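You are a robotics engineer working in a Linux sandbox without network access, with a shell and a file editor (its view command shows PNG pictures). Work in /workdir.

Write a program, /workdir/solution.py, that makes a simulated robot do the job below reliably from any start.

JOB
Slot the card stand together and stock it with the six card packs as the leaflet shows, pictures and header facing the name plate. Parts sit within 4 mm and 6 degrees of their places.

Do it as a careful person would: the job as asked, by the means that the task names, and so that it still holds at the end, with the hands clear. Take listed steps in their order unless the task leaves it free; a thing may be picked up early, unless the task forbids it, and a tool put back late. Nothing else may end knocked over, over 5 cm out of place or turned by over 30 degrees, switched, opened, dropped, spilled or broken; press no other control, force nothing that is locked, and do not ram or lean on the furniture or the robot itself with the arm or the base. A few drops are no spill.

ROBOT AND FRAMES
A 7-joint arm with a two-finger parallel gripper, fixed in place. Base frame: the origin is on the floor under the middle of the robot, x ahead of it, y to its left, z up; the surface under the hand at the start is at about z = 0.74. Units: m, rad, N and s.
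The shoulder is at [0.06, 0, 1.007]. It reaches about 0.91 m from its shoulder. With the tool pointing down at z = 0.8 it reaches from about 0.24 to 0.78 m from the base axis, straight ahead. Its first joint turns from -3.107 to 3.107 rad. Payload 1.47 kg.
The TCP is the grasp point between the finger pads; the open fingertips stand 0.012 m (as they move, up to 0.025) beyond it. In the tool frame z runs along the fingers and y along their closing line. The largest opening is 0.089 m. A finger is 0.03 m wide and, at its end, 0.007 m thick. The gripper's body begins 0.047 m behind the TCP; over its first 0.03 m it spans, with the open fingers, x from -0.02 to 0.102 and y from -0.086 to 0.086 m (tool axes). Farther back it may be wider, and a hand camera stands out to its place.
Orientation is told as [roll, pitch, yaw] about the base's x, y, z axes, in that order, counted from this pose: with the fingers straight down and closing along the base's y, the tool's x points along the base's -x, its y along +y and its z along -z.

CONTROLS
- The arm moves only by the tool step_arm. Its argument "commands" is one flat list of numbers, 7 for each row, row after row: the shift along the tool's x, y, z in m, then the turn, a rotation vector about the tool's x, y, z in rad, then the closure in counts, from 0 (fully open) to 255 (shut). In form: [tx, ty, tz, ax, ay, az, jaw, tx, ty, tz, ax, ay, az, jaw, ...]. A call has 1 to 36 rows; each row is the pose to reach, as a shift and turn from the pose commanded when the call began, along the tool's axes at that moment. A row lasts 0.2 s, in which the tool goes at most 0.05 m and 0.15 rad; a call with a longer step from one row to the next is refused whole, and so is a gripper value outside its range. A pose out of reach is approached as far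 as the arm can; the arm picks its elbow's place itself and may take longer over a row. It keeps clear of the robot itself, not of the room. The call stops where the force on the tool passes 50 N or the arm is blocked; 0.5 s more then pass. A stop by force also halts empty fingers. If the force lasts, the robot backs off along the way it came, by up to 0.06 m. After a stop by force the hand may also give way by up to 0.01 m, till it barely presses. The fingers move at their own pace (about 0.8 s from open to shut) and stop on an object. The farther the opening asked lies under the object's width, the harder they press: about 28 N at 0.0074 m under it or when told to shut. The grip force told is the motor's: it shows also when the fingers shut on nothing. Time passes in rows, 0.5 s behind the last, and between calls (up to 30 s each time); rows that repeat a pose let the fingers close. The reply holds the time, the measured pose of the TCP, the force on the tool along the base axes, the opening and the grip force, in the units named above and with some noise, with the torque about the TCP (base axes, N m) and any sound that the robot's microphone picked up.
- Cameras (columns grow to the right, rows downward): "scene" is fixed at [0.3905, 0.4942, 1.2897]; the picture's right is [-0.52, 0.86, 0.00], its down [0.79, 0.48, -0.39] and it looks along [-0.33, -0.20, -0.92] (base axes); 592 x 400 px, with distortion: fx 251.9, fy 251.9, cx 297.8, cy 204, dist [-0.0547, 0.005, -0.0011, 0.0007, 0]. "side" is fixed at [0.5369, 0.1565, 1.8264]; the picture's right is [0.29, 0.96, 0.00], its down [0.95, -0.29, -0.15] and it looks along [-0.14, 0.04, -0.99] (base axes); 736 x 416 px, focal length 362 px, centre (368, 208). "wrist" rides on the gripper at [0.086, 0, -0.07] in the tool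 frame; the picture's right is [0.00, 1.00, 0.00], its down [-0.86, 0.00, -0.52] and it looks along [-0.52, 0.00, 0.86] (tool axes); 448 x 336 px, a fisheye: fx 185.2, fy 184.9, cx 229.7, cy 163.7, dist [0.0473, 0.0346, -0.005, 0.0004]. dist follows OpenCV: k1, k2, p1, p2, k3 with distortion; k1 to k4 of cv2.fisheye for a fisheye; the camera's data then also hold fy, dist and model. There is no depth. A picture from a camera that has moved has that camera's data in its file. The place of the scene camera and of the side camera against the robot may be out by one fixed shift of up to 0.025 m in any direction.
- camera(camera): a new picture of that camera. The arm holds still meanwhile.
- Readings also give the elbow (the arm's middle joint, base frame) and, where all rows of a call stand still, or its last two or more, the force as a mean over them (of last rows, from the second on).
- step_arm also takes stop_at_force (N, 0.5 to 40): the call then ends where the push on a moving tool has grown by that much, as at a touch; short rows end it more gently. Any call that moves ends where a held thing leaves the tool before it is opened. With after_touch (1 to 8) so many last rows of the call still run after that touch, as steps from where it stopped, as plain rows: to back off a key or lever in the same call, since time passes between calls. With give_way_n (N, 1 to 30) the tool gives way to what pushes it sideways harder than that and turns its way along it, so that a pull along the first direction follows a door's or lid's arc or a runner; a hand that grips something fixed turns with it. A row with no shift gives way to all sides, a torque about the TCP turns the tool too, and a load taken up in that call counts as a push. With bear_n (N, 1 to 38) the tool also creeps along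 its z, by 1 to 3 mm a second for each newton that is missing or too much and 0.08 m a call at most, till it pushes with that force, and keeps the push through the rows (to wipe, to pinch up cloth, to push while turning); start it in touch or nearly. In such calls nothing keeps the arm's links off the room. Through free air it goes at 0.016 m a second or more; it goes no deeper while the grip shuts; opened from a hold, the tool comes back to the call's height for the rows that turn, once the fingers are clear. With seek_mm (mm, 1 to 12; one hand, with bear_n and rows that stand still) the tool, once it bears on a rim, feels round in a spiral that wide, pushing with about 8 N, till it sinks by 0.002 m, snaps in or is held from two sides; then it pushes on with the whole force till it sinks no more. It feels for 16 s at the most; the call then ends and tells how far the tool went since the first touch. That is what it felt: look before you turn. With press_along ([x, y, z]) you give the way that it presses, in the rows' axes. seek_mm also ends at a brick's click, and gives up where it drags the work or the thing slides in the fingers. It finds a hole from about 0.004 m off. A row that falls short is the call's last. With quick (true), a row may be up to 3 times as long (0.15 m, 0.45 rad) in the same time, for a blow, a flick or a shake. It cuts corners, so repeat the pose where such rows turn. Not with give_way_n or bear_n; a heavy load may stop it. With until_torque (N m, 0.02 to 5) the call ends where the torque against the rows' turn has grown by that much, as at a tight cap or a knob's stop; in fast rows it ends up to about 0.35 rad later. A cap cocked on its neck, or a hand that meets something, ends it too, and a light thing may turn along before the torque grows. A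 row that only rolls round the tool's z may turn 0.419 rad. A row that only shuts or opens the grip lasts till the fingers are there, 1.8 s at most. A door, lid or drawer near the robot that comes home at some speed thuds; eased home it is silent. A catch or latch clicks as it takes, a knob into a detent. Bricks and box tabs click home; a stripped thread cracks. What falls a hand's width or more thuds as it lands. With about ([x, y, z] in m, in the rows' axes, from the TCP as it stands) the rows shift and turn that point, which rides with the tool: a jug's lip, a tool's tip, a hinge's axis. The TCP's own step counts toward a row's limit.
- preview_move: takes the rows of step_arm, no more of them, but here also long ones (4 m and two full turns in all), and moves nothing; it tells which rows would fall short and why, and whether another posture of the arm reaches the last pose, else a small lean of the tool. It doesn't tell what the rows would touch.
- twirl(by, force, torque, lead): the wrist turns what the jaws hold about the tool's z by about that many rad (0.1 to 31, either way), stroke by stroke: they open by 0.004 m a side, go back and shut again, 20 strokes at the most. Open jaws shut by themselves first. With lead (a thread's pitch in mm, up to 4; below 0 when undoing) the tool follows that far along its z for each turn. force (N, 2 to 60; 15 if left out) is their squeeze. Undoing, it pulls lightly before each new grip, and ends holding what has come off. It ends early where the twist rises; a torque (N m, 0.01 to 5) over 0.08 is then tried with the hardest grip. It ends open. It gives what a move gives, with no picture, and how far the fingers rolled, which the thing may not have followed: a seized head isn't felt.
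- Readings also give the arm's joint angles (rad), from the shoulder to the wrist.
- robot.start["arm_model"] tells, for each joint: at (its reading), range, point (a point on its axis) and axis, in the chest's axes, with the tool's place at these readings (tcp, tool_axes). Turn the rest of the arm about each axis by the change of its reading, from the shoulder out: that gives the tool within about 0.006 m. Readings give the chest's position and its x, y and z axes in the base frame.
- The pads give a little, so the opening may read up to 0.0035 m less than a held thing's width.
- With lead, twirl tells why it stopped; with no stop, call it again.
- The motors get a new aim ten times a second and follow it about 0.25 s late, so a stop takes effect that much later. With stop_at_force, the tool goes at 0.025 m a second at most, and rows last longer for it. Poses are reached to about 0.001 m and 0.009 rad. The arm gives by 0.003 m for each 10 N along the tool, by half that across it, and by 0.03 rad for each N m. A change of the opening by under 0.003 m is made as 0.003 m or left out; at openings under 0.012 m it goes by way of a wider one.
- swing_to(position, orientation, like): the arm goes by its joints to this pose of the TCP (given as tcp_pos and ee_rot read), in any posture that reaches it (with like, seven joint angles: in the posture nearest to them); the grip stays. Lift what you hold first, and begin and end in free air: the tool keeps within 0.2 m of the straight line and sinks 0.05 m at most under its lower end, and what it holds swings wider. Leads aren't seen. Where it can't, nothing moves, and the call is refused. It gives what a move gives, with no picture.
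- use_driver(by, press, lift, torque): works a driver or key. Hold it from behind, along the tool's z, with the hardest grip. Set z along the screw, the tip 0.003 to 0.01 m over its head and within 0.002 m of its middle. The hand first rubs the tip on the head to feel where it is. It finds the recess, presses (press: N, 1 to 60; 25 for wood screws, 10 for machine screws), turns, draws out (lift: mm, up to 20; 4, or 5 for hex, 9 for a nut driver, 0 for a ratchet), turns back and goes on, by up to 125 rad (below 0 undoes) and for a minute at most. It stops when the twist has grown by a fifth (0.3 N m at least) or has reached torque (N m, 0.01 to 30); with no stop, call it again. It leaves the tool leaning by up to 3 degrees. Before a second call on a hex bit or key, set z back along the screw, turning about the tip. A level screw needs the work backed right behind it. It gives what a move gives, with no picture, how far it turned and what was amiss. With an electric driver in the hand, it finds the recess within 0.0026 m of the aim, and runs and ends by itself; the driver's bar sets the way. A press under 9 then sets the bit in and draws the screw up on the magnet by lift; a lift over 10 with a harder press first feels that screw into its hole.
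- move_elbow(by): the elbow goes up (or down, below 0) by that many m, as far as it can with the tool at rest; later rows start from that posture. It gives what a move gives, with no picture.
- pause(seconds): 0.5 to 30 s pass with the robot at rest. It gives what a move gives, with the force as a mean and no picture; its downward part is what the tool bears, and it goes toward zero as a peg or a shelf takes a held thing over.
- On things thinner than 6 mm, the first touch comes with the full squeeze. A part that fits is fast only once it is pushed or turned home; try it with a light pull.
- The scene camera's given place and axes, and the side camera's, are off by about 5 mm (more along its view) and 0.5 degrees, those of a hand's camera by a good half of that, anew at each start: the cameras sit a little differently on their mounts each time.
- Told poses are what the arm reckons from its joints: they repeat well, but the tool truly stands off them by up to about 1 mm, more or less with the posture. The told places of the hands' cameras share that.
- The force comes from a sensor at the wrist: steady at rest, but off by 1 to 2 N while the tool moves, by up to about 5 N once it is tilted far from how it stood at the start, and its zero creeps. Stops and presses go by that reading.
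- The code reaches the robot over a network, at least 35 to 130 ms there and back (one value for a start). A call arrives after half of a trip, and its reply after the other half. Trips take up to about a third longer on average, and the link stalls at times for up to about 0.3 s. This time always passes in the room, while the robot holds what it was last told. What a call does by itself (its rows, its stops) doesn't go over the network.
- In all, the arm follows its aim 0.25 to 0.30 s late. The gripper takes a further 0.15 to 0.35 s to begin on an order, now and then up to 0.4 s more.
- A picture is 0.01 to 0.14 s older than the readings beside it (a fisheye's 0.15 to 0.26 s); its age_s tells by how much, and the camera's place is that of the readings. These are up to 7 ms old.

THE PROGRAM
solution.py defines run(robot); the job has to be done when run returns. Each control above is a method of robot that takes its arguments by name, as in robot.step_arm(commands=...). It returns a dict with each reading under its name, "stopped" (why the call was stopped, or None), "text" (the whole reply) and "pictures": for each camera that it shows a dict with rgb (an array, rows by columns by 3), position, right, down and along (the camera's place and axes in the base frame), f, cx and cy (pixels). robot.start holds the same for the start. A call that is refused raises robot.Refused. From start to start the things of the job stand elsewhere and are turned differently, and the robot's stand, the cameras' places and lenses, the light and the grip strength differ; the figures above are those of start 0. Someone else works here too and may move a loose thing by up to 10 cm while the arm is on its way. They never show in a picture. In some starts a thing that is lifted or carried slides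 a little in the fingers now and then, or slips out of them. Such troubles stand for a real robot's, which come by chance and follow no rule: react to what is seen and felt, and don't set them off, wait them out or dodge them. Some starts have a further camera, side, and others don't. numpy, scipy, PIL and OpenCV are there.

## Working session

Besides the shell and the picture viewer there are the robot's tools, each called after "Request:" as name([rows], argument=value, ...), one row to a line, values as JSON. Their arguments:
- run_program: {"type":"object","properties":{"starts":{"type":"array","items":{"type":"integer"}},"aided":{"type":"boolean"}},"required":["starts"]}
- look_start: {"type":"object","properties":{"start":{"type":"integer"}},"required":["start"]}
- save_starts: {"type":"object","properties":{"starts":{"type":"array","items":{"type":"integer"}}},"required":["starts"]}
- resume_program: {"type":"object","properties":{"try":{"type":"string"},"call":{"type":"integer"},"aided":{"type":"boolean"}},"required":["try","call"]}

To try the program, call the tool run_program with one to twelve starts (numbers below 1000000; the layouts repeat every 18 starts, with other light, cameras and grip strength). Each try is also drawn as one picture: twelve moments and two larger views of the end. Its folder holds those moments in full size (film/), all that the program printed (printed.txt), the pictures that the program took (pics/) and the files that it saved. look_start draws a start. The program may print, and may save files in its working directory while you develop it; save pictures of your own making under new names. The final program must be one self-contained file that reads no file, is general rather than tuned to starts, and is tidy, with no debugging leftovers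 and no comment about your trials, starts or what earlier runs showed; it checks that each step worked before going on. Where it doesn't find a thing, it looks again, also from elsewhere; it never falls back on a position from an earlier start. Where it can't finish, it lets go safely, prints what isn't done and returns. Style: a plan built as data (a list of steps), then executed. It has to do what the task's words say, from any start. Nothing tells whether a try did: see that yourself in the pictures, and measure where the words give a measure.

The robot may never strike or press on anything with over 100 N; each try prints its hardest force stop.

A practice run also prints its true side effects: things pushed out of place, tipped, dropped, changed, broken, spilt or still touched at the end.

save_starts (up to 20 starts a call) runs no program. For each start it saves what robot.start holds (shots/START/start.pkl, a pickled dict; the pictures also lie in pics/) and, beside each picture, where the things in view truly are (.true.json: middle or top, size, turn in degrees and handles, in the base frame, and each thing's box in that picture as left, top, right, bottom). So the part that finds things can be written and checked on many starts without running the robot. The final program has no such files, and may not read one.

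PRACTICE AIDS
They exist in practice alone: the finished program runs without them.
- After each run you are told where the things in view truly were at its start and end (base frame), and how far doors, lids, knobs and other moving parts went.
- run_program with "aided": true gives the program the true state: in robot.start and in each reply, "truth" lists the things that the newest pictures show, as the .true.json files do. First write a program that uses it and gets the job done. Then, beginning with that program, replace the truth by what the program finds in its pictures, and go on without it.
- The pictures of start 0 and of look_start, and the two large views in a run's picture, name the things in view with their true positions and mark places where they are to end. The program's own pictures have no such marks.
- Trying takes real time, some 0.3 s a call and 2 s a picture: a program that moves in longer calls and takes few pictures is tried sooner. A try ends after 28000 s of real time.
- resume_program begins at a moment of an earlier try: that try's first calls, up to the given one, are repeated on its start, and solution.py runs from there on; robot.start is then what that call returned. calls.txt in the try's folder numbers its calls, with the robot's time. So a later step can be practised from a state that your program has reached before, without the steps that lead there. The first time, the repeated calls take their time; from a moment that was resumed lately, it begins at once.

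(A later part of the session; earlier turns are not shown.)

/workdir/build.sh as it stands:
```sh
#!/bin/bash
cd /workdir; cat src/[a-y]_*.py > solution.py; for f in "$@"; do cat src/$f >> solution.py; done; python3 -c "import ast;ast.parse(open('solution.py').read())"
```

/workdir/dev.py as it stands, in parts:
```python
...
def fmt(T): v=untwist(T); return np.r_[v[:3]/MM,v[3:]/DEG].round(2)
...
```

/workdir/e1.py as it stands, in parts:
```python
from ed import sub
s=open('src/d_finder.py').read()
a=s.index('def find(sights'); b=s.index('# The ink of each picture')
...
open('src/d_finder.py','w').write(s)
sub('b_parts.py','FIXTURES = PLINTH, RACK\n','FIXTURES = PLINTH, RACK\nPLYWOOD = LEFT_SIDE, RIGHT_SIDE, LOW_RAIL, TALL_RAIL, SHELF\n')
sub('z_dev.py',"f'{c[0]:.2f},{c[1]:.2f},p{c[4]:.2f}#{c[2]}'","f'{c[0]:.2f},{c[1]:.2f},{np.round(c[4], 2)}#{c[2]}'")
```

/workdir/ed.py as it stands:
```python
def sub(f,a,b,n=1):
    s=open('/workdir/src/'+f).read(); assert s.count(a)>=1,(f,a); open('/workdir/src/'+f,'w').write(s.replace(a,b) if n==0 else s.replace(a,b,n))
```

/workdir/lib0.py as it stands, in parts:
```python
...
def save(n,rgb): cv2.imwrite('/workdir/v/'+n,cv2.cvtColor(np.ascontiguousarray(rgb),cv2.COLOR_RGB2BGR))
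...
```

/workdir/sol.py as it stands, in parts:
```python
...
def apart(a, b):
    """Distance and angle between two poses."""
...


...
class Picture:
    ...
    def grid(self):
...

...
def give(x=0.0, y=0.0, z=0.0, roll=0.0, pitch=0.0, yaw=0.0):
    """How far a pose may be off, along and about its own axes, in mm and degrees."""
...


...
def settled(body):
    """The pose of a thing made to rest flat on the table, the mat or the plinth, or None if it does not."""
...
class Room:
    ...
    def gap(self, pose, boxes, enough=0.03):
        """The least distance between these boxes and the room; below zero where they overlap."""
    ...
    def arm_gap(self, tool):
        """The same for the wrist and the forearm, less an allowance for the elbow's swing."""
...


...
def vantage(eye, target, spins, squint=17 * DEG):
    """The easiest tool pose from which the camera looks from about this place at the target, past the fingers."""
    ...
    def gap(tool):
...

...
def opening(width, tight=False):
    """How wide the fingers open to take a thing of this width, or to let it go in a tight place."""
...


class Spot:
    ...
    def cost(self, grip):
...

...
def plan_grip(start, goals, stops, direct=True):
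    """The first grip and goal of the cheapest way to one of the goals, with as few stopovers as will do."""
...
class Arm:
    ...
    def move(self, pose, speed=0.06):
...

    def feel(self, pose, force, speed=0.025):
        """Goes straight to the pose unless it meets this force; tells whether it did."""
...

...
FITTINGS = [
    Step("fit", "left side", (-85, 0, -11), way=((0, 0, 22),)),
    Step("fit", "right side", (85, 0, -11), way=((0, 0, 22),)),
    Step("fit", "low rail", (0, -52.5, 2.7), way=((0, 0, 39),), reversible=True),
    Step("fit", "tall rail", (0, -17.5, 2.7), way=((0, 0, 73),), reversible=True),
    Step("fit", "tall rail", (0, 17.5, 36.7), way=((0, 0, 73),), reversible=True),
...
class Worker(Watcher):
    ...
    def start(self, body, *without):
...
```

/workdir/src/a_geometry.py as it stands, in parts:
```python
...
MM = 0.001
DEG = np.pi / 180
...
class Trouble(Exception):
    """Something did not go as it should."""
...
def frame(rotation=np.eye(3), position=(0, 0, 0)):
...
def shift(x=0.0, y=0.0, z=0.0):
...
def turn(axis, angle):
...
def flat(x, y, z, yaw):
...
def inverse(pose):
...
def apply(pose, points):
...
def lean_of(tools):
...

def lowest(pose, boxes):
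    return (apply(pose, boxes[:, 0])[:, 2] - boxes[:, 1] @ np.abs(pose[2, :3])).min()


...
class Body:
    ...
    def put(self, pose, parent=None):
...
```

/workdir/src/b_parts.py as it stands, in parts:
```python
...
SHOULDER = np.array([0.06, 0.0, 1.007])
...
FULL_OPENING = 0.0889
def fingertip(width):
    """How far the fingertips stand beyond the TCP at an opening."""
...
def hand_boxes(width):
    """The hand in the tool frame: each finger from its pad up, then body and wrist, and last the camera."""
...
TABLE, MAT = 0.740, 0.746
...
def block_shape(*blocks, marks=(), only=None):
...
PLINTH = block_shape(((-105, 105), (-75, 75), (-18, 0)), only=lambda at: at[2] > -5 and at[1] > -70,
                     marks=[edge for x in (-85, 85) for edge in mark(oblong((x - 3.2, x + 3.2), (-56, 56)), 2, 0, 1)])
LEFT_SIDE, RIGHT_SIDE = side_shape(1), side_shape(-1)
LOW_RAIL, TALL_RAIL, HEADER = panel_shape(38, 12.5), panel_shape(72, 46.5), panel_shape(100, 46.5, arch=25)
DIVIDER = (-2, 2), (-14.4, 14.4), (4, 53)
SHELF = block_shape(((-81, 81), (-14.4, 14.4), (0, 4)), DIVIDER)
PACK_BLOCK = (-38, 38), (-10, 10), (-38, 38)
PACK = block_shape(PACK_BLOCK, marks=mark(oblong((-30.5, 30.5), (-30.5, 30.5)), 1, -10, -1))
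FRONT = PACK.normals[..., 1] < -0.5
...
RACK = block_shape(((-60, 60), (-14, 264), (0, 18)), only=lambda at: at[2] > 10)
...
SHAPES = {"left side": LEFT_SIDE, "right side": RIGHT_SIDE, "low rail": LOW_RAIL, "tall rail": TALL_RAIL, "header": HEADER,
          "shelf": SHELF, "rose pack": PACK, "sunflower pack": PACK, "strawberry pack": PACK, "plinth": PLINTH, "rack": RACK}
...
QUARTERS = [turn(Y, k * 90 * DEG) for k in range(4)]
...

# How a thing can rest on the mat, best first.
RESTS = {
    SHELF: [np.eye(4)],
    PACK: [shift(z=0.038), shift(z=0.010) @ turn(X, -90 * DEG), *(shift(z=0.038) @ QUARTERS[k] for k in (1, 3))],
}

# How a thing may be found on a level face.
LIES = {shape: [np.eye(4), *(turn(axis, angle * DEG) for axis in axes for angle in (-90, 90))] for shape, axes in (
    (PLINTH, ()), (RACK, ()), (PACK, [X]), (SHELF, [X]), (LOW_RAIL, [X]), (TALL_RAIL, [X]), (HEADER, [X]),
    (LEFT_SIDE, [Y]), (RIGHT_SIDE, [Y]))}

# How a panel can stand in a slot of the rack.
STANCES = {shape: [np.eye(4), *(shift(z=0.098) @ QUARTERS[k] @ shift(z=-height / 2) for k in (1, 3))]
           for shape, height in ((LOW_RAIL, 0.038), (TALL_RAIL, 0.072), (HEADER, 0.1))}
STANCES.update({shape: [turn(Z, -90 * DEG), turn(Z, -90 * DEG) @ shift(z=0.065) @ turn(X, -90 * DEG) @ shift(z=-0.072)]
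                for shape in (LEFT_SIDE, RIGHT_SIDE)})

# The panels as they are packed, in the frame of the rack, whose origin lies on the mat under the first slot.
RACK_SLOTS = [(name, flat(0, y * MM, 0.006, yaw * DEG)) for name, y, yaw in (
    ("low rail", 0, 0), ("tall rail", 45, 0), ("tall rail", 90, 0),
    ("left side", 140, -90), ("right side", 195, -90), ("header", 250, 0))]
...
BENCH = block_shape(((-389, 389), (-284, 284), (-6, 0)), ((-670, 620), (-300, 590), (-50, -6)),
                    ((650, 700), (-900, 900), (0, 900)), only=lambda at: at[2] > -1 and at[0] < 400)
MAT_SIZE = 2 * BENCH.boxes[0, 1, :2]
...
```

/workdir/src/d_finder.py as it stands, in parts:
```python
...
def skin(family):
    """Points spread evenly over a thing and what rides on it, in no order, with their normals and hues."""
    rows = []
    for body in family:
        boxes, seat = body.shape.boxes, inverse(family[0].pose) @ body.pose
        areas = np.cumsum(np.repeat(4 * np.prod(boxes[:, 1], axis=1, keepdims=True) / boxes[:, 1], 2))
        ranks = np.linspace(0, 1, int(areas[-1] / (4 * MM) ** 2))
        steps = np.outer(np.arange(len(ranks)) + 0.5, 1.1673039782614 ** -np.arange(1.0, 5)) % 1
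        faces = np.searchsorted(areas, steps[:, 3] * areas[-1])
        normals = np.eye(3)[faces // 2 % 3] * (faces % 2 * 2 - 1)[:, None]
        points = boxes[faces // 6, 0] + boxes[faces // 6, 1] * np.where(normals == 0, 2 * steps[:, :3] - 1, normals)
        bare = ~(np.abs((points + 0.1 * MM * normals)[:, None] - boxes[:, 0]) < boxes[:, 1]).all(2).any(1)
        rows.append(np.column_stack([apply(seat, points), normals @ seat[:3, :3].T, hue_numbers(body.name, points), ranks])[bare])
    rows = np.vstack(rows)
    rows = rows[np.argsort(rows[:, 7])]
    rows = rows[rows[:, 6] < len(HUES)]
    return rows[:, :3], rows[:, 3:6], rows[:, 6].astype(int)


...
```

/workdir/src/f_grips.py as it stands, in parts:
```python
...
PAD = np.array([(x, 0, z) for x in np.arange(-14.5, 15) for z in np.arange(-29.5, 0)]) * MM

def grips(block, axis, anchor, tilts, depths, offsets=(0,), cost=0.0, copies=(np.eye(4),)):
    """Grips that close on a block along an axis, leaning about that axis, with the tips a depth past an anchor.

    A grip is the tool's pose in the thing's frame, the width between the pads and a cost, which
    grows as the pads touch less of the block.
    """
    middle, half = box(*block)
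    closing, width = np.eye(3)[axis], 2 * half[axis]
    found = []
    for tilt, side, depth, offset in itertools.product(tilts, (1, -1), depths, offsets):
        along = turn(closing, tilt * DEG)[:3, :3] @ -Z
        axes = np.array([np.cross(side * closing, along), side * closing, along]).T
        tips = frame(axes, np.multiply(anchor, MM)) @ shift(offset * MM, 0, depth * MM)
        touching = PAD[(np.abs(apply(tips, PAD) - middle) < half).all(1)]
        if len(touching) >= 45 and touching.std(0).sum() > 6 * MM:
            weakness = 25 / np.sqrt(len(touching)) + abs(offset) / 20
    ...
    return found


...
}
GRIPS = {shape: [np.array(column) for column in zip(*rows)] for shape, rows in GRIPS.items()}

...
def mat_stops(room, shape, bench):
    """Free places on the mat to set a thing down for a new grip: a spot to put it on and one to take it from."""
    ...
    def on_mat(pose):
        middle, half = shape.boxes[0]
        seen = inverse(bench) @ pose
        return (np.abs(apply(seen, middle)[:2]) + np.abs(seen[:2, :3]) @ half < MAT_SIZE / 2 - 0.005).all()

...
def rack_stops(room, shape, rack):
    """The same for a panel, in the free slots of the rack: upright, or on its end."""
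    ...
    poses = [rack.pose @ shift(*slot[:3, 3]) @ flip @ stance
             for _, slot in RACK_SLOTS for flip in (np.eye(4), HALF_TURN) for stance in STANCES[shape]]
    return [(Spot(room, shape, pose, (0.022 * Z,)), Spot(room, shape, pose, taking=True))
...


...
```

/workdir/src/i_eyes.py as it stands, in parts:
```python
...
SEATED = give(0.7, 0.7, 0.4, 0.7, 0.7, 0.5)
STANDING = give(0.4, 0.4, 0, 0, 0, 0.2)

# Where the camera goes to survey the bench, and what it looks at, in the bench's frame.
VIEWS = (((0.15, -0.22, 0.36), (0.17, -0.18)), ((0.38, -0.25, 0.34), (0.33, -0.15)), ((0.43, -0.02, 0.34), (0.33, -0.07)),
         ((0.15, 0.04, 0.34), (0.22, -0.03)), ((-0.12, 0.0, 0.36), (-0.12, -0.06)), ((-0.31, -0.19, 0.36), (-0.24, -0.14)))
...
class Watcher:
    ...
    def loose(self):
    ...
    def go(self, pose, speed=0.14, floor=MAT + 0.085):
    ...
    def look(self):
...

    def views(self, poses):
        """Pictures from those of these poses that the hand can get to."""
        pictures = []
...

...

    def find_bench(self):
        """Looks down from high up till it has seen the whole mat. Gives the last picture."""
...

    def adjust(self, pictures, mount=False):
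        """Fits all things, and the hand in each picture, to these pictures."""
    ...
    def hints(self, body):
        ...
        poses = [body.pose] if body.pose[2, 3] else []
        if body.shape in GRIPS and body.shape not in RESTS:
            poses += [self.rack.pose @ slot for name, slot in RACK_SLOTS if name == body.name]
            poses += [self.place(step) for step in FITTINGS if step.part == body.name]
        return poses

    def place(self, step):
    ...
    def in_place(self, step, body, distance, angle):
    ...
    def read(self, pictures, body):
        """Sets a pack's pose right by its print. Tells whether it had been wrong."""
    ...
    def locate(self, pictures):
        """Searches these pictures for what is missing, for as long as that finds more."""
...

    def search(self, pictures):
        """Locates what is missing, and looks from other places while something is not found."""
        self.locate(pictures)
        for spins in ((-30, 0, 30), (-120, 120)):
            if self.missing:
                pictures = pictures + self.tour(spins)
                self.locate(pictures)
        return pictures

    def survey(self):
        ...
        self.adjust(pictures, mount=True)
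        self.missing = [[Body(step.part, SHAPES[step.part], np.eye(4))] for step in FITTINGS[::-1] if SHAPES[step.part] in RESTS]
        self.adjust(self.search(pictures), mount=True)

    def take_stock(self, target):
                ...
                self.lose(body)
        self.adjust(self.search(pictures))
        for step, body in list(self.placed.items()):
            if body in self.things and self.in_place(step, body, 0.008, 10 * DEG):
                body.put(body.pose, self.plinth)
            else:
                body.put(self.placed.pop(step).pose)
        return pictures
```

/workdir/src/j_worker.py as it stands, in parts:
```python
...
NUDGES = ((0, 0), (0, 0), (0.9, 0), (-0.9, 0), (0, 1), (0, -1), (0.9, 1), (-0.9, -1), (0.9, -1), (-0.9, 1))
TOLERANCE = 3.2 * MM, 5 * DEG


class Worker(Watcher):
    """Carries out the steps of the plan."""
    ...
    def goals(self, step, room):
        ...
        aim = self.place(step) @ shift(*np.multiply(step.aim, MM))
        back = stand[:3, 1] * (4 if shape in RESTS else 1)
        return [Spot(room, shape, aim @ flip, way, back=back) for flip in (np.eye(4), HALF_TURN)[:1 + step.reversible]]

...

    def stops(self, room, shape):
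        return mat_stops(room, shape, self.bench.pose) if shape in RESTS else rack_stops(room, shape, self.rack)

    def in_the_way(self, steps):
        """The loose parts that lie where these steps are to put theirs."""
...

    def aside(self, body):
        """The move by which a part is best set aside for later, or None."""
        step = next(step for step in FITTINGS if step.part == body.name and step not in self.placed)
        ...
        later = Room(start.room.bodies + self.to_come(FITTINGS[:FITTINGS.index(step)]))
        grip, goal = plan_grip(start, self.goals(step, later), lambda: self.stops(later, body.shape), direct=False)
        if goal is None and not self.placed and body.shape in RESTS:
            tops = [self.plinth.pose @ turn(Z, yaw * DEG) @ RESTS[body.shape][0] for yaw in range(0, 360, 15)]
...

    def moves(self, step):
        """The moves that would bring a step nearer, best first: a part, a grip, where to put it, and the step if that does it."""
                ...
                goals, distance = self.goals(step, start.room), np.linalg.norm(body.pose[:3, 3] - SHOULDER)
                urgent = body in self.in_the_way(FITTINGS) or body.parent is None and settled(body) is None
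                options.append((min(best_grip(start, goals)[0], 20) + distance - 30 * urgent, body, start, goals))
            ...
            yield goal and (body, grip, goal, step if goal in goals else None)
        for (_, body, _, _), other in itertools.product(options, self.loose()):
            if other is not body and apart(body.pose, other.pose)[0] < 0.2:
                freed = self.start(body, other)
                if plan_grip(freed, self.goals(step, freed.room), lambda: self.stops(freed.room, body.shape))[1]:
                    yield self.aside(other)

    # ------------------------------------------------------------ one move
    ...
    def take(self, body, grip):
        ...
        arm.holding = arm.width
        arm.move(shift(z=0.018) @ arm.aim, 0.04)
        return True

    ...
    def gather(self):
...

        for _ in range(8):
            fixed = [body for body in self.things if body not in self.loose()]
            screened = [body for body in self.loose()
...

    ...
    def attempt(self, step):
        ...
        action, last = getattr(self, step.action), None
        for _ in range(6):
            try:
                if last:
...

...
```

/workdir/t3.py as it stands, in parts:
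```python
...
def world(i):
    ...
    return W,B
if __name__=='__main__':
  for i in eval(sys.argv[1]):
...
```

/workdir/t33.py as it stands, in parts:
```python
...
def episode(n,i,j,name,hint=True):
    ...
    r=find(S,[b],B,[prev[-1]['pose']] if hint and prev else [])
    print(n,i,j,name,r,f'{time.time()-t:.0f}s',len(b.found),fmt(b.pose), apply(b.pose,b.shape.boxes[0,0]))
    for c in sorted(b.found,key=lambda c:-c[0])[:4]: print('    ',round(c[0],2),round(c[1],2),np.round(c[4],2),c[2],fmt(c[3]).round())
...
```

```bash
cd /workdir && cp -r src src_bak_ctx4 && cat > e2.py <<'EOF'
from ed import sub
s=open('src/f_grips.py').read()
a=s.index('def grips(block'); b=s.index('GRIPS = {shape: [np.array')
s=s[:a]+'''def fingertips(axis, anchor, tilt, side):
    """The frame of fingertips at an anchor that close along an axis and lean about it."""
    closing = np.eye(3)[axis]
    along = turn(closing, tilt * DEG)[:3, :3] @ (-Z if axis < 2 else -Y)
    return frame(np.array([np.cross(side * closing, along), side * closing, along]).T, np.multiply(anchor, MM))


def grips(boxes, axis, anchor, tilts, depths, offsets=(0,), cost=0.0, copies=(np.eye(4),)):
    """Grips that close on boxes along an axis, leaning about that axis, with the tips a depth past an anchor.

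    A grip is the tool's pose in the thing's frame, the width between the pads and a cost, which
    grows as the pads touch less of the boxes.
    """
    width, found = 2 * boxes[0, 1, axis], []
    for tilt, side, depth, offset in itertools.product(tilts, (1, -1), depths, offsets):
        tips = fingertips(axis, anchor, tilt, side) @ shift(offset * MM, 0, depth * MM)
        touching = PAD[within(boxes, apply(tips, PAD))]
        if len(touching) >= 45 and touching.std(0).sum() > 6 * MM:
            weakness = 25 / np.sqrt(len(touching)) + abs(offset) / 20
            found += [(copy @ tips @ shift(z=-fingertip(width)), width, cost + weakness) for copy in copies]
    return found


def rim_grips(boxes, axis):
    """Grips on the faces of a board from all round its rim, for a part that has fallen."""
    middle, found = np.average(boxes[:, 0], axis=0, weights=boxes[:, 1].prod(1)), []
    for tilt, offset in itertools.product(range(0, 360, 15), range(-80, 81, 20)):
        ray = apply(fingertips(axis, middle / MM, tilt, 1), (offset * X + np.outer(np.arange(-120, 120), Z)) * MM)
        for rim in ray[within(boxes, ray)][:1]:
            found += grips(boxes, axis, rim / MM, (tilt,), (18,), cost=2 + np.linalg.norm(rim - middle) / 0.06)
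    return found


def edge_grips(axis, anchors, width, facing):
    """Grips on two edges of a panel that lies flat. A corner of each pad comes down almost to the far face."""
    found = []
    for anchor, face, tilt, side in itertools.product(anchors, (0, 180), (-55, -45, -35, -26, 26, 35, 45, 55), (1, -1)):
        tips, down = fingertips(axis, anchor, facing + face + tilt, side), fingertips(axis, anchor, facing + face, side)[:3, 2]
        corner = 15.5 * MM * tips[:3, 0] * np.sign(tips[:3, 0] @ down)
        found.append((shift(*2 * MM * down - corner) @ tips @ shift(z=-fingertip(width * MM)), width * MM, 5))
    return found


def panel_grips(shape, height):
    found = grips(shape.boxes, 1, (0, 0, height), range(-30, 31, 10), (14, 19)) + rim_grips(shape.boxes, 1)
    return found + edge_grips(2, [(x, 0, height / 2) for x in (-30, -10, 10, 30) if height * MM < FULL_OPENING], height, 0)


TILTS = (-62, -55, -45, -35, -25, -15, 0, 15, 25, 35, 45, 55, 62)
SIDE_BOARD = LEFT_SIDE.boxes[LEFT_SIDE.boxes[:, 0, 0] == 0]
SIDE_GRIPS = (grips(SIDE_BOARD, 0, (0, 19, 110), (-10, 0, 10), (18,)) + rim_grips(SIDE_BOARD, 0)
              + edge_grips(2, [(0, -6, 38)], 76, 90))
GRIPS = {
    LEFT_SIDE: SIDE_GRIPS,
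    RIGHT_SIDE: SIDE_GRIPS,
    LOW_RAIL: panel_grips(LOW_RAIL, 38),
    TALL_RAIL: panel_grips(TALL_RAIL, 72),
    HEADER: panel_grips(HEADER, 125),
    SHELF: (grips(SHELF.boxes[1:], 0, (0, 0, 53), TILTS, (4, 9, 15, 25), (-12, -6, 0, 6, 12))
            + grips(SHELF.boxes[1:], 0, (0, 0, 30), (-120, -90, -60, -45, 45, 60, 90, 120), (0, 8), cost=1)
            + grips(SHELF.boxes[1:], 1, (0, 0, 45), TILTS, (4, 10, 20), (-10, 0, 10))
            + rim_grips(SHELF.boxes, 1) + rim_grips(SHELF.boxes[:1], 2)),
    PACK: (grips(PACK.boxes, 0, (0, 0, 38), TILTS, (7, 12, 20), (-10, -5, 0, 5, 10), copies=QUARTERS)
           + grips(PACK.boxes, 0, (0, 0, 0), (-135, -120, -105, -90, -75, -60, -45, 45, 60, 75, 90, 105, 120, 135),
                   (-4, 0, 6), cost=1, copies=QUARTERS[:2])
           + grips(PACK.boxes, 1, (0, 0, 38), TILTS, (15, 28), (-15, 0, 15), copies=QUARTERS)),
}
'''+s[b:]
open('src/f_grips.py','w').write(s)
sub('a_geometry.py','def lowest(pose','''def within(boxes, points):
    return (np.abs(points[:, None] - boxes[:, 0]) < boxes[:, 1]).all(2).any(1)


def lowest(pose''')
sub('d_finder.py',"bare = ~(np.abs((points + 0.1 * MM * normals)[:, None] - boxes[:, 0]) < boxes[:, 1]).all(2).any(1)","bare = ~within(boxes, points + 0.1 * MM * normals)")
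sub('b_parts.py','''DIVIDER = (-2, 2), (-14.4, 14.4), (4, 53)
SHELF = block_shape(((-81, 81), (-14.4, 14.4), (0, 4)), DIVIDER)
PACK_BLOCK = (-38, 38), (-10, 10), (-38, 38)
PACK = block_shape(PACK_BLOCK, marks''','''SHELF = block_shape(((-81, 81), (-14.4, 14.4), (0, 4)), ((-2, 2), (-14.4, 14.4), (4, 53)))
PACK = block_shape(((-38, 38), (-10, 10), (-38, 38)), marks''')
sub('b_parts.py','    SHELF: [np.eye(4)],','    SHELF: [np.eye(4), shift(z=0.0144) @ turn(X, 90 * DEG), shift(z=0.0144) @ turn(X, -90 * DEG)],')
# eyes
s=open('src/i_eyes.py').read()
a=s.index('    def views(self'); b=s.index('    def find_bench')
s=s[:a]+'''    def views(self, sights):
        """Pictures from these places, or from as little higher as leaves the hand room."""
        pictures, room = [], self.room()
        for eye, target, spins in sights:
            for pose in (vantage(eye + lift * Z, target, spins) for lift in np.arange(0, 0.16, 0.02)):
                if min(room.gap(pose, hand_boxes(0.004)), room.arm_gap(pose)) > 0.027:
                    self.go(pose, floor=MAT + 0.17)
                    pictures.append(self.look())
                    break
        return pictures

    def circle(self, target, spins=(-100, 0, 100)):
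        """Pictures of a place from several sides."""
        bearing = np.arctan2(target[1], target[0] - SHOULDER[0])
        return self.views((target + 0.27 * Z + 0.11 * turn(Z, bearing + spin * DEG)[:3, 0], target, (spin,))
                          for spin in sorted(spins, reverse=bool(self.arm.spin > 0)))

    def tour(self, spins=range(-150, 151, 30)):
        return self.views((apply(self.bench.pose, eye), apply(self.bench.pose, (*target, 0)), spins) for eye, target in VIEWS)

'''+s[b:]
open('src/i_eyes.py','w').write(s)
sub('i_eyes.py','''        if body.shape in GRIPS and body.shape not in RESTS:
            poses += [self.rack.pose @ slot for name, slot in RACK_SLOTS if name == body.name]
            poses += [self.place(step) for step in FITTINGS if step.part == body.name]
''','''        if poses and body.shape in GRIPS:
            poses += [self.rack.pose @ slot for name, slot in RACK_SLOTS if name == body.name]
            poses += [self.place(step) for step in FITTINGS if step.part == body.name]
''')
sub('i_eyes.py','''    def search(self, pictures):
        """Locates what is missing, and looks from other places while something is not found."""
        self.locate(pictures)
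        for spins in ((-30, 0, 30), (-120, 120)):
            if self.missing:
                pictures = pictures + self.tour(spins)
''','''    def search(self, pictures, *targets):
        """Locates what is missing. While something is not found, looks round the targets and then over the whole bench."""
        self.locate(pictures)
        further = [functools.partial(self.circle, target, (-150, -50, 50, 150)) for target in targets]
        for more in further + [functools.partial(self.tour, spins) for spins in ((-30, 0, 30), (-120, 120))]:
            if self.missing:
                pictures = pictures + more()
''')
sub('i_eyes.py','''        self.adjust(self.search(pictures))
        for step, body in list(self.placed.items()):
            if body in self.things and self.in_place(step, body, 0.008, 10 * DEG):
                body.put(body.pose, self.plinth)
            else:
                body.put(self.placed.pop(step).pose)
        return pictures''','''        pictures = self.search(pictures, target)
        self.adjust(pictures)
        for step, body in list(self.placed.items()):
            if body not in self.things or not self.in_place(step, body, 0.008, 10 * DEG):
                body.put(self.placed.pop(step).pose)
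        for step, body in itertools.product(FITTINGS, self.loose()):
            if body.name == step.part and step not in self.placed and self.in_place(step, body, *TOLERANCE):
                self.placed[step] = body
        for body in self.placed.values():
            body.put(body.pose, self.plinth)
        return pictures''')
sub('j_worker.py','TOLERANCE = 3.2 * MM, 5 * DEG\n','')
sub('i_eyes.py','STANDING = give(0.4, 0.4, 0, 0, 0, 0.2)\n','STANDING = give(0.4, 0.4, 0, 0, 0, 0.2)\nTOLERANCE = 3.2 * MM, 5 * DEG\n')
sub('j_worker.py','for _ in range(6):\n            try','for _ in range(8):\n            try')
sub('j_worker.py','''        arm.move(shift(z=0.018) @ arm.aim, 0.04)
        return True''','''        if arm.feel(shift(z=0.018) @ arm.aim, 12):
            raise Trouble(f"the {body.name} is caught")
        return True''')
EOF
python3 e2.py; cat > t34.py <<'EOF'
# planner dry run for dropped parts
from t3 import world
from dev import *
import time
print({k:len(v[0]) for k,v in zip('l r low tall head shelf pack'.split(),GRIPS.values())})
def setup(i,upto):
    w=Worker.__new__(Worker); w.things,_=world(i); w.bench,_,w.rack=w.things[:3]; w.plinth=[b for b in w.things if b.name=='plinth'][0]; w.placed={}
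    for st in FITTINGS[:upto]:
        b=[b for b in w.things if b.name==st.part and b not in w.placed.values()][0]; b.put(w.place(st),w.plinth); w.placed[st]=b
    return w
def solve(w,st):
    out=[]
    for hop in range(5):
        m=next(filter(None,w.moves(st)),None)
        if m is None: return out+['FAIL']
        b,g,goal,fin=m; L=lambda T:int(lean_of(T)/DEG+.5)
        out.append(f"{b.name[:3]} w{GRIPS[b.shape][1][g]*1000:.0f} {L(b.pose@GRIPS[b.shape][0][g])}>{L(goal.tools[g])}")
        b.put(goal.pose)
        if fin: return out
    return out+['LOOP']
if __name__=='__main__':
  rng=np.random.default_rng(int(sys.argv[1]))
  for k in eval(sys.argv[2]):
    i=rng.integers(18); w=setup(i,k); st=FITTINGS[k]; b=[b for b in w.things if b.name==st.part and b not in w.placed.values()][0]
    room=w.room(b)
    for _ in range(1000):
        t=rng.random(); c=t*w.plinth.pose[:3,3]+(1-t)*b.pose[:3,3]+rng.normal(size=3)*.06
        lie=LIES[b.shape][rng.integers(1,3)]
        if b.shape is SHELF and rng.random()<.5: lie=turn(Y,147*DEG)
        T=flat(c[0],c[1],0,rng.random()*7)@lie@shift(*-b.shape.boxes[:,0].mean(0)); T=shift(z=MAT-lowest(T,b.shape.boxes))@T
        if room.gap(shift(z=.003)@T,b.shape.boxes)>.002 and np.abs((inverse(w.bench.pose)@T)[:2,3]/(.39,.28)).max()<.9: break
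    b.put(T); t=time.time(); print(i,st.part,fmt(inverse(w.bench.pose)@T)[:3].round(),(lie[2,:3]).round(1),solve(w,st),f'{time.time()-t:.0f}s',flush=True)
EOF
python3 t34.py 0 "[0,1,2,3,4,6,7,9,12]*2"
```

```text
{'l': 394, 'r': 394, 'low': 508, 'tall': 532, 'head': 432, 'shelf': 1220, 'pack': 2224}
15 left side [-81.  -2.   2.] [1. 0. 0.] ['FAIL'] 0s
13 right side [-43.   5.   2.] [-1.  0.  0.] ['FAIL'] 0s
6 low rail [-67. -88.   2.] [ 0. -1.  0.] ['low w38 55>35', 'low w5 60>30'] 0s
1 tall rail [-139. -119.    2.] [ 0. -1.  0.] ['tal w5 0>0'] 0s
14 tall rail [-104. -223.    2.] [0. 1. 0.] ['FAIL'] 2s
17 shelf [145. -11.  47.] [-0.5  0.  -0.8] ['she w4 62>60', 'she w4 15>15'] 7s
15 shelf [298. 105.  14.] [ 0. -1.  0.] ['she w4 0>0'] 0s
12 rose pack [141.  15.  10.] [0. 1. 0.] ['ros w76 0>0'] 0s
14 sunflower pack [ 178. -243.   10.] [0. 1. 0.] ['sun w76 35>55', 'sun w20 25>65', 'sun w76 0>0'] 27s
0 left side [  35. -204.    2.] [1. 0. 0.] ['lef w76 55>35', 'lef w5 0>0', 'lef w5 30>60', 'lef w5 0>0'] 0s
7 right side [-131.  -58.   10.] [1. 0. 0.] ['FAIL'] 0s
13 low rail [  28. -250.    2.] [0. 1. 0.] ['low w38 35>55', 'low w5 60>30'] 0s
0 tall rail [ 152. -220.    2.] [0. 1. 0.] ['tal w5 0>0'] 0s
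17 tall rail [ -84. -228.    2.] [0. 1. 0.] ['tal w72 55>35', 'tal w5 60>30'] 0s
6 shelf [ 87. -89.  14.] [ 0. -1.  0.] ['she w4 15>15'] 0s
1 shelf [229.  24.  14.] [0. 1. 0.] ['she w4 15>15'] 0s
9 rose pack [241. -62.  10.] [ 0. -1.  0.] ['ros w76 0>0'] 0s
14 sunflower pack [ 209. -226.   10.] [0. 1. 0.] ['sun w76 35>55', 'sun w20 25>65', 'sun w76 0>0'] 26s
```

```bash
cd /workdir && cat > e3.py <<'EOF'
from ed import sub
s=open('src/b_parts.py').read()
a=s.index('# How a thing can rest on the mat'); b=s.index('# How a panel can stand')
s=s[:a]+'''# How a thing may be found on a level face.
LIES = {shape: [np.eye(4), *(turn(axis, angle * DEG) for axis in axes for angle in (-90, 90))] for shape, axes in (
    (PLINTH, ()), (RACK, ()), (PACK, [X]), (SHELF, [X]), (LOW_RAIL, [X]), (TALL_RAIL, [X]), (HEADER, [X]),
    (LEFT_SIDE, [Y]), (RIGHT_SIDE, [Y]))}

# How a part may be set down on the mat, best first.
RESTS = {shape: LIES[shape][1:] for shape in (LEFT_SIDE, RIGHT_SIDE, LOW_RAIL, TALL_RAIL, HEADER)}
RESTS.update({SHELF: LIES[SHELF], PACK: [*LIES[PACK][:2], *QUARTERS[1::2]]})
RESTS = {shape: [shift(z=-lowest(lie, shape.boxes)) @ lie for lie in lies] for shape, lies in RESTS.items()}

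'''+s[b:]
open('src/b_parts.py','w').write(s)
sub('i_eyes.py',"for step in FITTINGS[::-1] if SHAPES[step.part] in RESTS]","for step in FITTINGS[::-1] if SHAPES[step.part] not in STANCES]")
sub('j_worker.py',"back = stand[:3, 1] * (4 if shape in RESTS else 1)","back = stand[:3, 1] * (1 if shape in STANCES else 4)")
sub('j_worker.py',"return mat_stops(room, shape, self.bench.pose) if shape in RESTS else rack_stops(room, shape, self.rack)","return rack_stops(room, shape, self.rack) + mat_stops(room, shape, self.bench.pose)")
sub('j_worker.py',"and not self.placed and body.shape in RESTS:","and not self.placed and body.shape not in STANCES:")
sub('j_worker.py',"urgent = body in self.in_the_way(FITTINGS) or body.parent is None and settled(body) is None","urgent = body in self.in_the_way(FITTINGS) or body.pose[2, 2] < 0.99")
sub('f_grips.py',"for stance in STANCES[shape]]","for stance in STANCES.get(shape, ())]")
sub('f_grips.py',"(-55, -45, -35, -26, 26, 35, 45, 55)","(-55, -45, -35, -26, 0, 26, 35, 45, 55)")
sub('f_grips.py',"edge_grips(2, [(0, -6, 38)], 76, 90)","edge_grips([(0, -26, 38), (0, -9, 38)], 76, 90)")
sub('f_grips.py',"edge_grips(2, [(x","edge_grips([(x")
sub('f_grips.py',"def edge_grips(axis, anchors","def edge_grips(anchors")
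sub('f_grips.py',"Grips on two edges of a panel","Grips on the top and bottom edges of a panel")
sub('f_grips.py',"tips, down = fingertips(axis, anchor, facing + face + tilt, side), fingertips(axis, anchor, facing + face, side)[:3, 2]","tips, down = fingertips(2, anchor, facing + face + tilt, side), fingertips(2, anchor, facing + face, side)[:3, 2]")
sub('f_grips.py',"np.sign(tips[:3, 0] @ down)","np.sign(round(tips[:3, 0] @ down, 3))")
sub('f_grips.py',"""        middle, half = shape.boxes[0]
        seen = inverse(bench) @ pose
        return (np.abs(apply(seen, middle)[:2]) + np.abs(seen[:2, :3]) @ half < MAT_SIZE / 2 - 0.005).all()""","""        return (np.abs(apply(inverse(bench) @ pose, shape.points[::20])[:, :2]) < MAT_SIZE / 2 - 0.005).all()""")
EOF
python3 e3.py; grep -n "RESTS" src/[a-y]*.py; python3 t34.py 0 "[0,1,2,3,4,6,7,9,12]*2"
```

```text
src/b_parts.py:124:RESTS = {shape: LIES[shape][1:] for shape in (LEFT_SIDE, RIGHT_SIDE, LOW_RAIL, TALL_RAIL, HEADER)}
src/b_parts.py:125:RESTS.update({SHELF: LIES[SHELF], PACK: [*LIES[PACK][:2], *QUARTERS[1::2]]})
src/b_parts.py:126:RESTS = {shape: [shift(z=-lowest(lie, shape.boxes)) @ lie for lie in lies] for shape, lies in RESTS.items()}
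src/f_grips.py:146:    for rest, yaw in itertools.product(RESTS[shape], range(0, 360, 30)):
src/j_worker.py:48:            tops = [self.plinth.pose @ turn(Z, yaw * DEG) @ RESTS[body.shape][0] for yaw in range(0, 360, 15)]
{'l': 434, 'r': 434, 'low': 524, 'tall': 548, 'head': 432, 'shelf': 1220, 'pack': 2224}
15 left side [-81.  -2.   2.] [1. 0. 0.] ['lef w76 35>35', 'lef w76 55>35', 'lef w5 0>0', 'lef w5 60>30'] 3s
13 right side [-43.   5.   2.] [-1.  0.  0.] ['FAIL'] 2s
6 low rail [-67. -88.   2.] [ 0. -1.  0.] ['low w38 55>35', 'low w5 60>30'] 1s
1 tall rail [-139. -119.    2.] [ 0. -1.  0.] ['tal w72 26>64', 'tal w5 60>30'] 1s
14 tall rail [-104. -223.    2.] [0. 1. 0.] ['FAIL'] 2s
17 shelf [145. -11.  47.] [-0.5  0.  -0.8] ['she w4 62>60', 'she w4 28>62', 'she w4 15>15'] 16s
15 shelf [298. 105.  14.] [ 0. -1.  0.] ['she w4 15>15', 'she w4 65>25'] 10s
12 rose pack [141.  15.  10.] [0. 1. 0.] ['ros w76 35>55', 'ros w20 25>65', 'ros w76 0>0'] 19s
14 sunflower pack [ 178. -243.   10.] [0. 1. 0.] ['sun w76 35>55', 'sun w20 25>65', 'sun w76 0>0'] 29s
0 left side [  35. -204.    2.] [1. 0. 0.] ['lef w76 55>35', 'lef w5 0>0', 'lef w5 30>60', 'lef w5 0>0'] 3s
7 right side [-131.  -58.   10.] [1. 0. 0.] ['she w4 0>0', 'rig w76 0>0', 'rig w76 55>35', 'rig w5 30>60', 'rig w5 0>0'] 15s
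13 low rail [  28. -250.    2.] [0. 1. 0.] ['low w38 35>55', 'low w5 60>30'] 1s
0 tall rail [ 152. -220.    2.] [0. 1. 0.] ['tal w72 35>55', 'tal w5 60>30'] 1s
17 tall rail [ -84. -228.    2.] [0. 1. 0.] ['tal w72 55>35', 'tal w5 60>30'] 1s
6 shelf [ 87. -89.  14.] [ 0. -1.  0.] ['she w4 28>62', 'she w4 15>15'] 9s
1 shelf [229.  24.  14.] [0. 1. 0.] ['she w4 0>0', 'she w4 55>35'] 12s
9 rose pack [241. -62.  10.] [ 0. -1.  0.] ['ros w76 28>62'] 0s
14 sunflower pack [ 209. -226.   10.] [0. 1. 0.] ['sun w76 35>55', 'sun w20 25>65', 'sun w76 0>0'] 27s
```

```bash
cd /workdir && cat > t35.py <<'EOF'
from t34 import *
def scene(rng,k):
    i=rng.integers(18); w=setup(i,k); st=FITTINGS[k]; b=[b for b in w.things if b.name==st.part and b not in w.placed.values()][0]
    room=w.room(b)
    for _ in range(1000):
        t=rng.random(); c=t*w.plinth.pose[:3,3]+(1-t)*b.pose[:3,3]+rng.normal(size=3)*.06
        lie=LIES[b.shape][rng.integers(1,3)]
        if b.shape is SHELF and rng.random()<.5: lie=turn(Y,147*DEG)
        T=flat(c[0],c[1],0,rng.random()*7)@lie@shift(*-b.shape.boxes[:,0].mean(0)); T=shift(z=MAT-lowest(T,b.shape.boxes))@T
        if room.gap(shift(z=.003)@T,b.shape.boxes)>.002 and np.abs((inverse(w.bench.pose)@T)[:2,3]/(.39,.28)).max()<.9: break
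    b.put(T); return i,w,st,b
def plan_view(w,b,s=700):
    im=np.full((520,620,3),255,np.uint8); B=inverse(w.bench.pose)
    for o in w.things:
        for m,h in o.shape.boxes[:1 if o.shape is BENCH else None]:
            c=apply(B@o.pose,m+h*np.array(list(itertools.product((-1,1),repeat=3))))
            cv2.polylines(im,[cv2.convexHull((c[:,:2]*(s,-s)+(310,220)).astype(np.int32))],True,(255,0,0) if o is b else (0,0,0))
    cv2.circle(im,tuple((apply(B,SHOULDER)[:2]*(s,-s)+(310,220)).astype(int).tolist()),int(.25*s),(0,0,255))
    return im
if __name__=='__main__':
  rng=np.random.default_rng(int(sys.argv[1])); ims=[]; n=0
  for k in eval(sys.argv[2]):
    i,w,st,b=scene(rng,k); sp=w.start(b); ok=[g for g in range(len(sp.tools)) if np.isfinite(sp.guess[g]) and np.isfinite(sp.cost(g))]
    im=plan_view(w,b); z=b.pose[2,3]; r=solve(w,st); n+=r[-1] in('FAIL','LOOP')
    if r[-1] in('FAIL','LOOP'): print(i,st.part,round(z,3),len(ok),sorted({int(lean_of(sp.tools[g])/DEG+.5) for g in ok}),r); ims.append(im)
  print(n); save('s.png',grid(ims[:6],3))
EOF
python3 t35.py 1 "[0,1,2,3,4]*6"
```

```text
{'l': 434, 'r': 434, 'low': 524, 'tall': 548, 'head': 432, 'shelf': 1220, 'pack': 2224}
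8 left side 0.748 0 [] ['FAIL']
9 right side 0.756 3 [26, 35, 45] ['hea w5 0>0', 'hea w5 0>0', 'hea w5 0>0', 'hea w5 0>0', 'hea w5 0>0', 'LOOP']
7 tall rail 0.748 0 [] ['FAIL']
6 left side 0.756 3 [0, 26] ['tal w5 0>0', 'tal w5 0>0', 'tal w5 0>0', 'tal w5 0>0', 'tal w5 0>0', 'LOOP']
17 right side 0.756 2 [0] ['tal w5 0>0', 'tal w5 0>0', 'tal w5 0>0', 'tal w5 0>0', 'tal w5 0>0', 'LOOP']
15 tall rail 0.748 0 [] ['FAIL']
7 left side 0.756 0 [] ['FAIL']
16 right side 0.748 0 [] ['FAIL']
7 left side 0.756 0 [] ['FAIL']
16 tall rail 0.748 0 [] ['FAIL']
13 left side 0.756 5 [26, 35, 45, 55] ['FAIL']
3 right side 0.748 0 [] ['FAIL']
5 low rail 0.748 0 [] ['FAIL']
13
```

View /workdir/v/s.png

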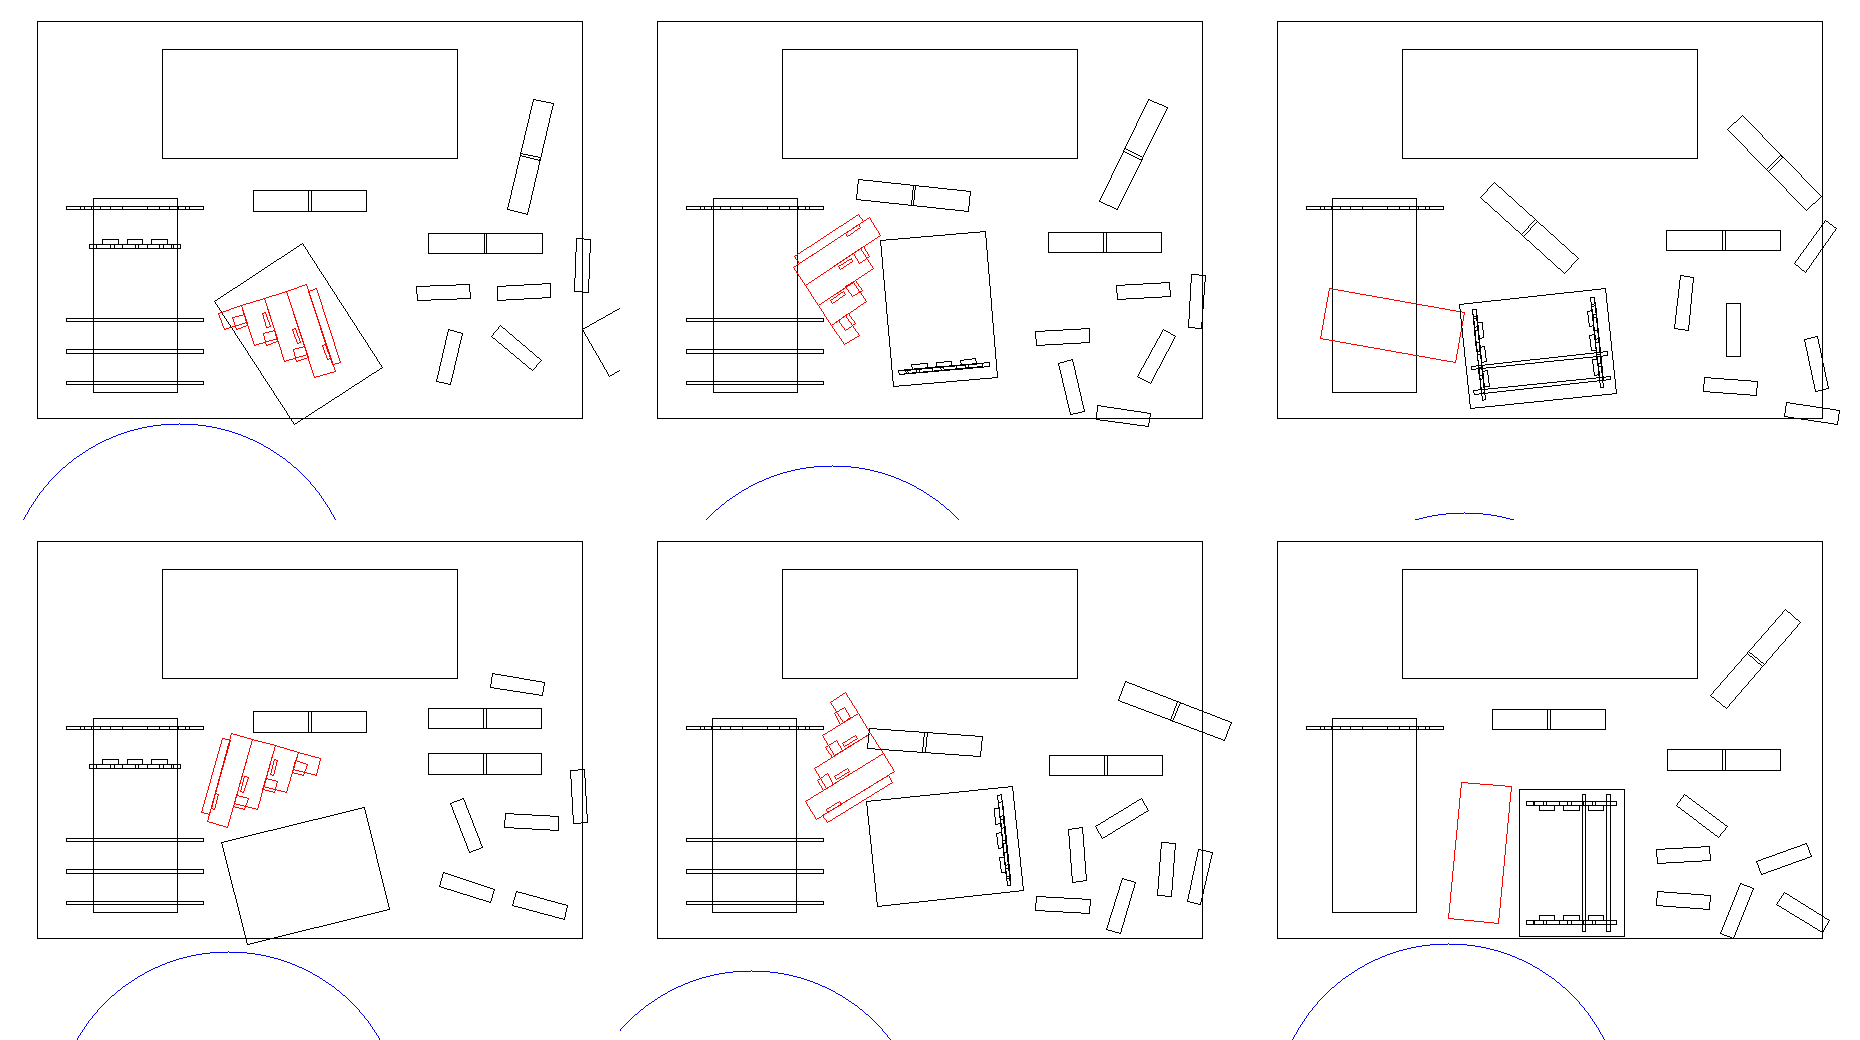

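```bash
cd /workdir && grep -H "TROUBLE" runs/0{18,19,20}*/detail.txt | cut -c6-170; grep -h "left the tool" runs/020*/detail.txt | cut -c1-330 | head -5; sed -n 1,400p runs/020_start17/calls.txt | sed -n 30,50p | cut -c1-200
```

```text
018_start10/detail.txt:** t361 #54 TROUBLE the fingers missed the shelf None z0.814
018_start10/detail.txt:** t378 #57 TROUBLE no shelf can be taken None z0.961
018_start10/detail.txt:** t401 #60 TROUBLE no shelf can be taken None z0.962
018_start10/detail.txt:** t424 #63 TROUBLE no shelf can be taken None z0.961
018_start10/detail.txt:** t448 #66 TROUBLE no shelf can be taken None z0.961
018_start7/detail.txt:** t494 #57 TROUBLE the fingers missed the rose pack None z0.769
018_start7/detail.txt:** t576 #63 TROUBLE the fingers missed the rose pack None z0.778
018_start7/detail.txt:** t631 #67 TROUBLE the fingers missed the rose pack None z0.775
018_start7/detail.txt:** t682 #71 TROUBLE the fingers missed the rose pack None z0.777
018_start7/detail.txt:** t732 #75 TROUBLE the fingers missed the rose pack None z0.777
019_start10/detail.txt:** t181 #41 TROUBLE the low rail does not go in low rail z0.831
019_start10/detail.txt:** t689 #114 TROUBLE no shelf can be taken None z1.024
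019_start10/detail.txt:** t736 #117 TROUBLE no shelf can be taken None z1.029
019_start10/detail.txt:** t776 #120 TROUBLE no shelf can be taken None z1.028
019_start10/detail.txt:** t818 #123 TROUBLE no shelf can be taken None z1.029
019_start10/detail.txt:** t861 #126 TROUBLE no shelf can be taken None z1.029
019_start16/detail.txt:** t519 #70 TROUBLE a move stopped: it fell short None z0.808
019_start2/detail.txt:** t755 #99 TROUBLE no shelf can be taken None z1.025
019_start2/detail.txt:** t816 #105 TROUBLE no shelf can be taken None z1.048
019_start2/detail.txt:** t873 #111 TROUBLE no shelf can be taken None z1.048
019_start2/detail.txt:** t930 #117 TROUBLE no shelf can be taken None z1.048
019_start2/detail.txt:** t987 #123 TROUBLE no shelf can be taken None z1.048
020_start0/detail.txt:** t258 #37 TROUBLE the part slipped out of the fingers header z0.901
020_start14/detail.txt:** t126 #17 TROUBLE the part slipped out of the fingers shelf z0.882
020_start14/detail.txt:** t323 #47 TROUBLE the low rail does not go in low rail z0.862
020_start14/detail.txt:** t424 #64 TROUBLE the low rail does not go in low rail z0.861
020_start14/detail.txt:** t519 #81 TROUBLE the low rail does not go in low rail z0.859
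020_start14/detail.txt:** t620 #98 TROUBLE the low rail does not go in low rail z0.862
020_start14/detail.txt:** t722 #115 TROUBLE the low rail does not go in low rail z0.861
020_start17/detail.txt:** t89 #13 TROUBLE the part slipped out of the fingers shelf z0.936
020_start17/detail.txt:** t263 #37 TROUBLE the shelf is not where it was None z0.874
020_start17/detail.txt:** t412 #55 TROUBLE the part slipped out of the fingers shelf z0.832
020_start17/detail.txt:** t480 #64 TROUBLE the rose pack is not where it was None z0.856
020_start17/detail.txt:** t624 #83 TROUBLE the part slipped out of the fingers rose pack z0.993
020_start17/detail.txt:** t650 #89 TROUBLE no rose pack can be taken None z1.021
020_start17/detail.txt:** t675 #89 TROUBLE no rose pack can be taken None z1.072
020_start17/detail.txt:** t694 #89 TROUBLE no rose pack can be taken None z1.121
020_start17/detail.txt:** t713 #89 TROUBLE no rose pack can be taken None z1.171
020_start4/detail.txt:** t565 #71 TROUBLE the part slipped out of the fingers sunflower pack z1.036
020_start9/detail.txt:** t253 #37 TROUBLE the part slipped out of the fingers header z0.900
020_start9/detail.txt:** t353 #51 TROUBLE the part slipped out of the fingers shelf z1.054
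020_start9/detail.txt:** t518 #73 TROUBLE the part slipped out of the fingers rose pack z1.082
  >> 126.2 ['stopped in row 8: the held thing left the tool; the commanded pose is now the measured one'] stopped in row 8: the held thing left the tool; the commanded pose is now the measured one
  >> 89.3 ['stopped in row 7: the held thing left the tool; the commanded pose is now the measured one'] stopped in row 7: the held thing left the tool; the commanded pose is now the measured one
  >> 565.3 ['heard: thud', 'stopped in row 30: the held thing left the tool; the commanded pose is now the measured one'] stopped in row 30: the held thing left the tool; the commanded pose is now the measured one
  >> 253.0 ['stopped in row 4: the held thing left the tool; the commanded pose is now the measured one'] stopped in row 4: the held thing left the tool; the commanded pose is now the measured one
  >> 352.9 ['heard: thud, thud', 'stopped in row 20: the held thing left the tool; the commanded pose is now the measured one'] stopped in row 20: the held thing left the tool; the commanded pose is now the measured one
30 85.5 s camera
31 87.0 s step_arm
32 89.3 s step_arm
33 90.8 s step_arm
34 93.7 s step_arm
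35 95.2 s step_arm
36 99.1 s step_arm
37 99.2 s camera
38 103.5 s step_arm
39 103.7 s camera
40 107.8 s step_arm
41 107.9 s camera
42 114.1 s step_arm
43 119.0 s step_arm
44 120.5 s step_arm
45 120.6 s camera
46 122.0 s step_arm
47 123.9 s step_arm
48 125.5 s step_arm
49 125.7 s camera
50 127.2 s step_arm
```

```bash
cd /workdir && cat > e4.py <<'EOF'
from ed import sub
sub('j_worker.py','''    def stops(self, room, shape):
        return rack_stops(room, shape, self.rack) + mat_stops(room, shape, self.bench.pose)
''','''    def stops(self, room, shape, *keep_off):
        stops = rack_stops(room, shape, self.rack) + mat_stops(room, shape, self.bench.pose)
        return [stop for stop in stops if all(stop[0].itself.gap(*space) > 0.01 for space in keep_off)]
''')
sub('j_worker.py','''    def aside(self, body):
        """The move by which a part is best set aside for later, or None."""''','''    def aside(self, body, *keep_off):
        """The move by which a part is best set aside for later, clear of these spaces, or None."""''')
sub('j_worker.py',"lambda: self.stops(later, body.shape), direct=False)","lambda: self.stops(later, body.shape, *keep_off), direct=False)")
sub('j_worker.py','''        for (_, body, _, _), other in itertools.product(options, self.loose()):
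            if other is not body and apart(body.pose, other.pose)[0] < 0.2:
                freed = self.start(body, other)
                if plan_grip(freed, self.goals(step, freed.room), lambda: self.stops(freed.room, body.shape))[1]:
                    yield self.aside(other)
''','''        for (_, body, _, _), other in itertools.product(options, self.things):
            if other.shape in GRIPS and other not in (body, *self.placed.values()) and apart(body.pose, other.pose)[0] < 0.25:
                freed = self.start(body, other)
                grip, goal = plan_grip(freed, self.goals(step, freed.room), lambda: self.stops(freed.room, body.shape))
                if goal:
                    hand = hand_boxes(opening(GRIPS[body.shape][1][grip]))
                    yield self.aside(other, (freed.tools[grip], hand), (goal.tools[grip], hand))
''')
EOF
python3 e4.py; ./build.sh z_dev.py
```

```text
(no output)
```

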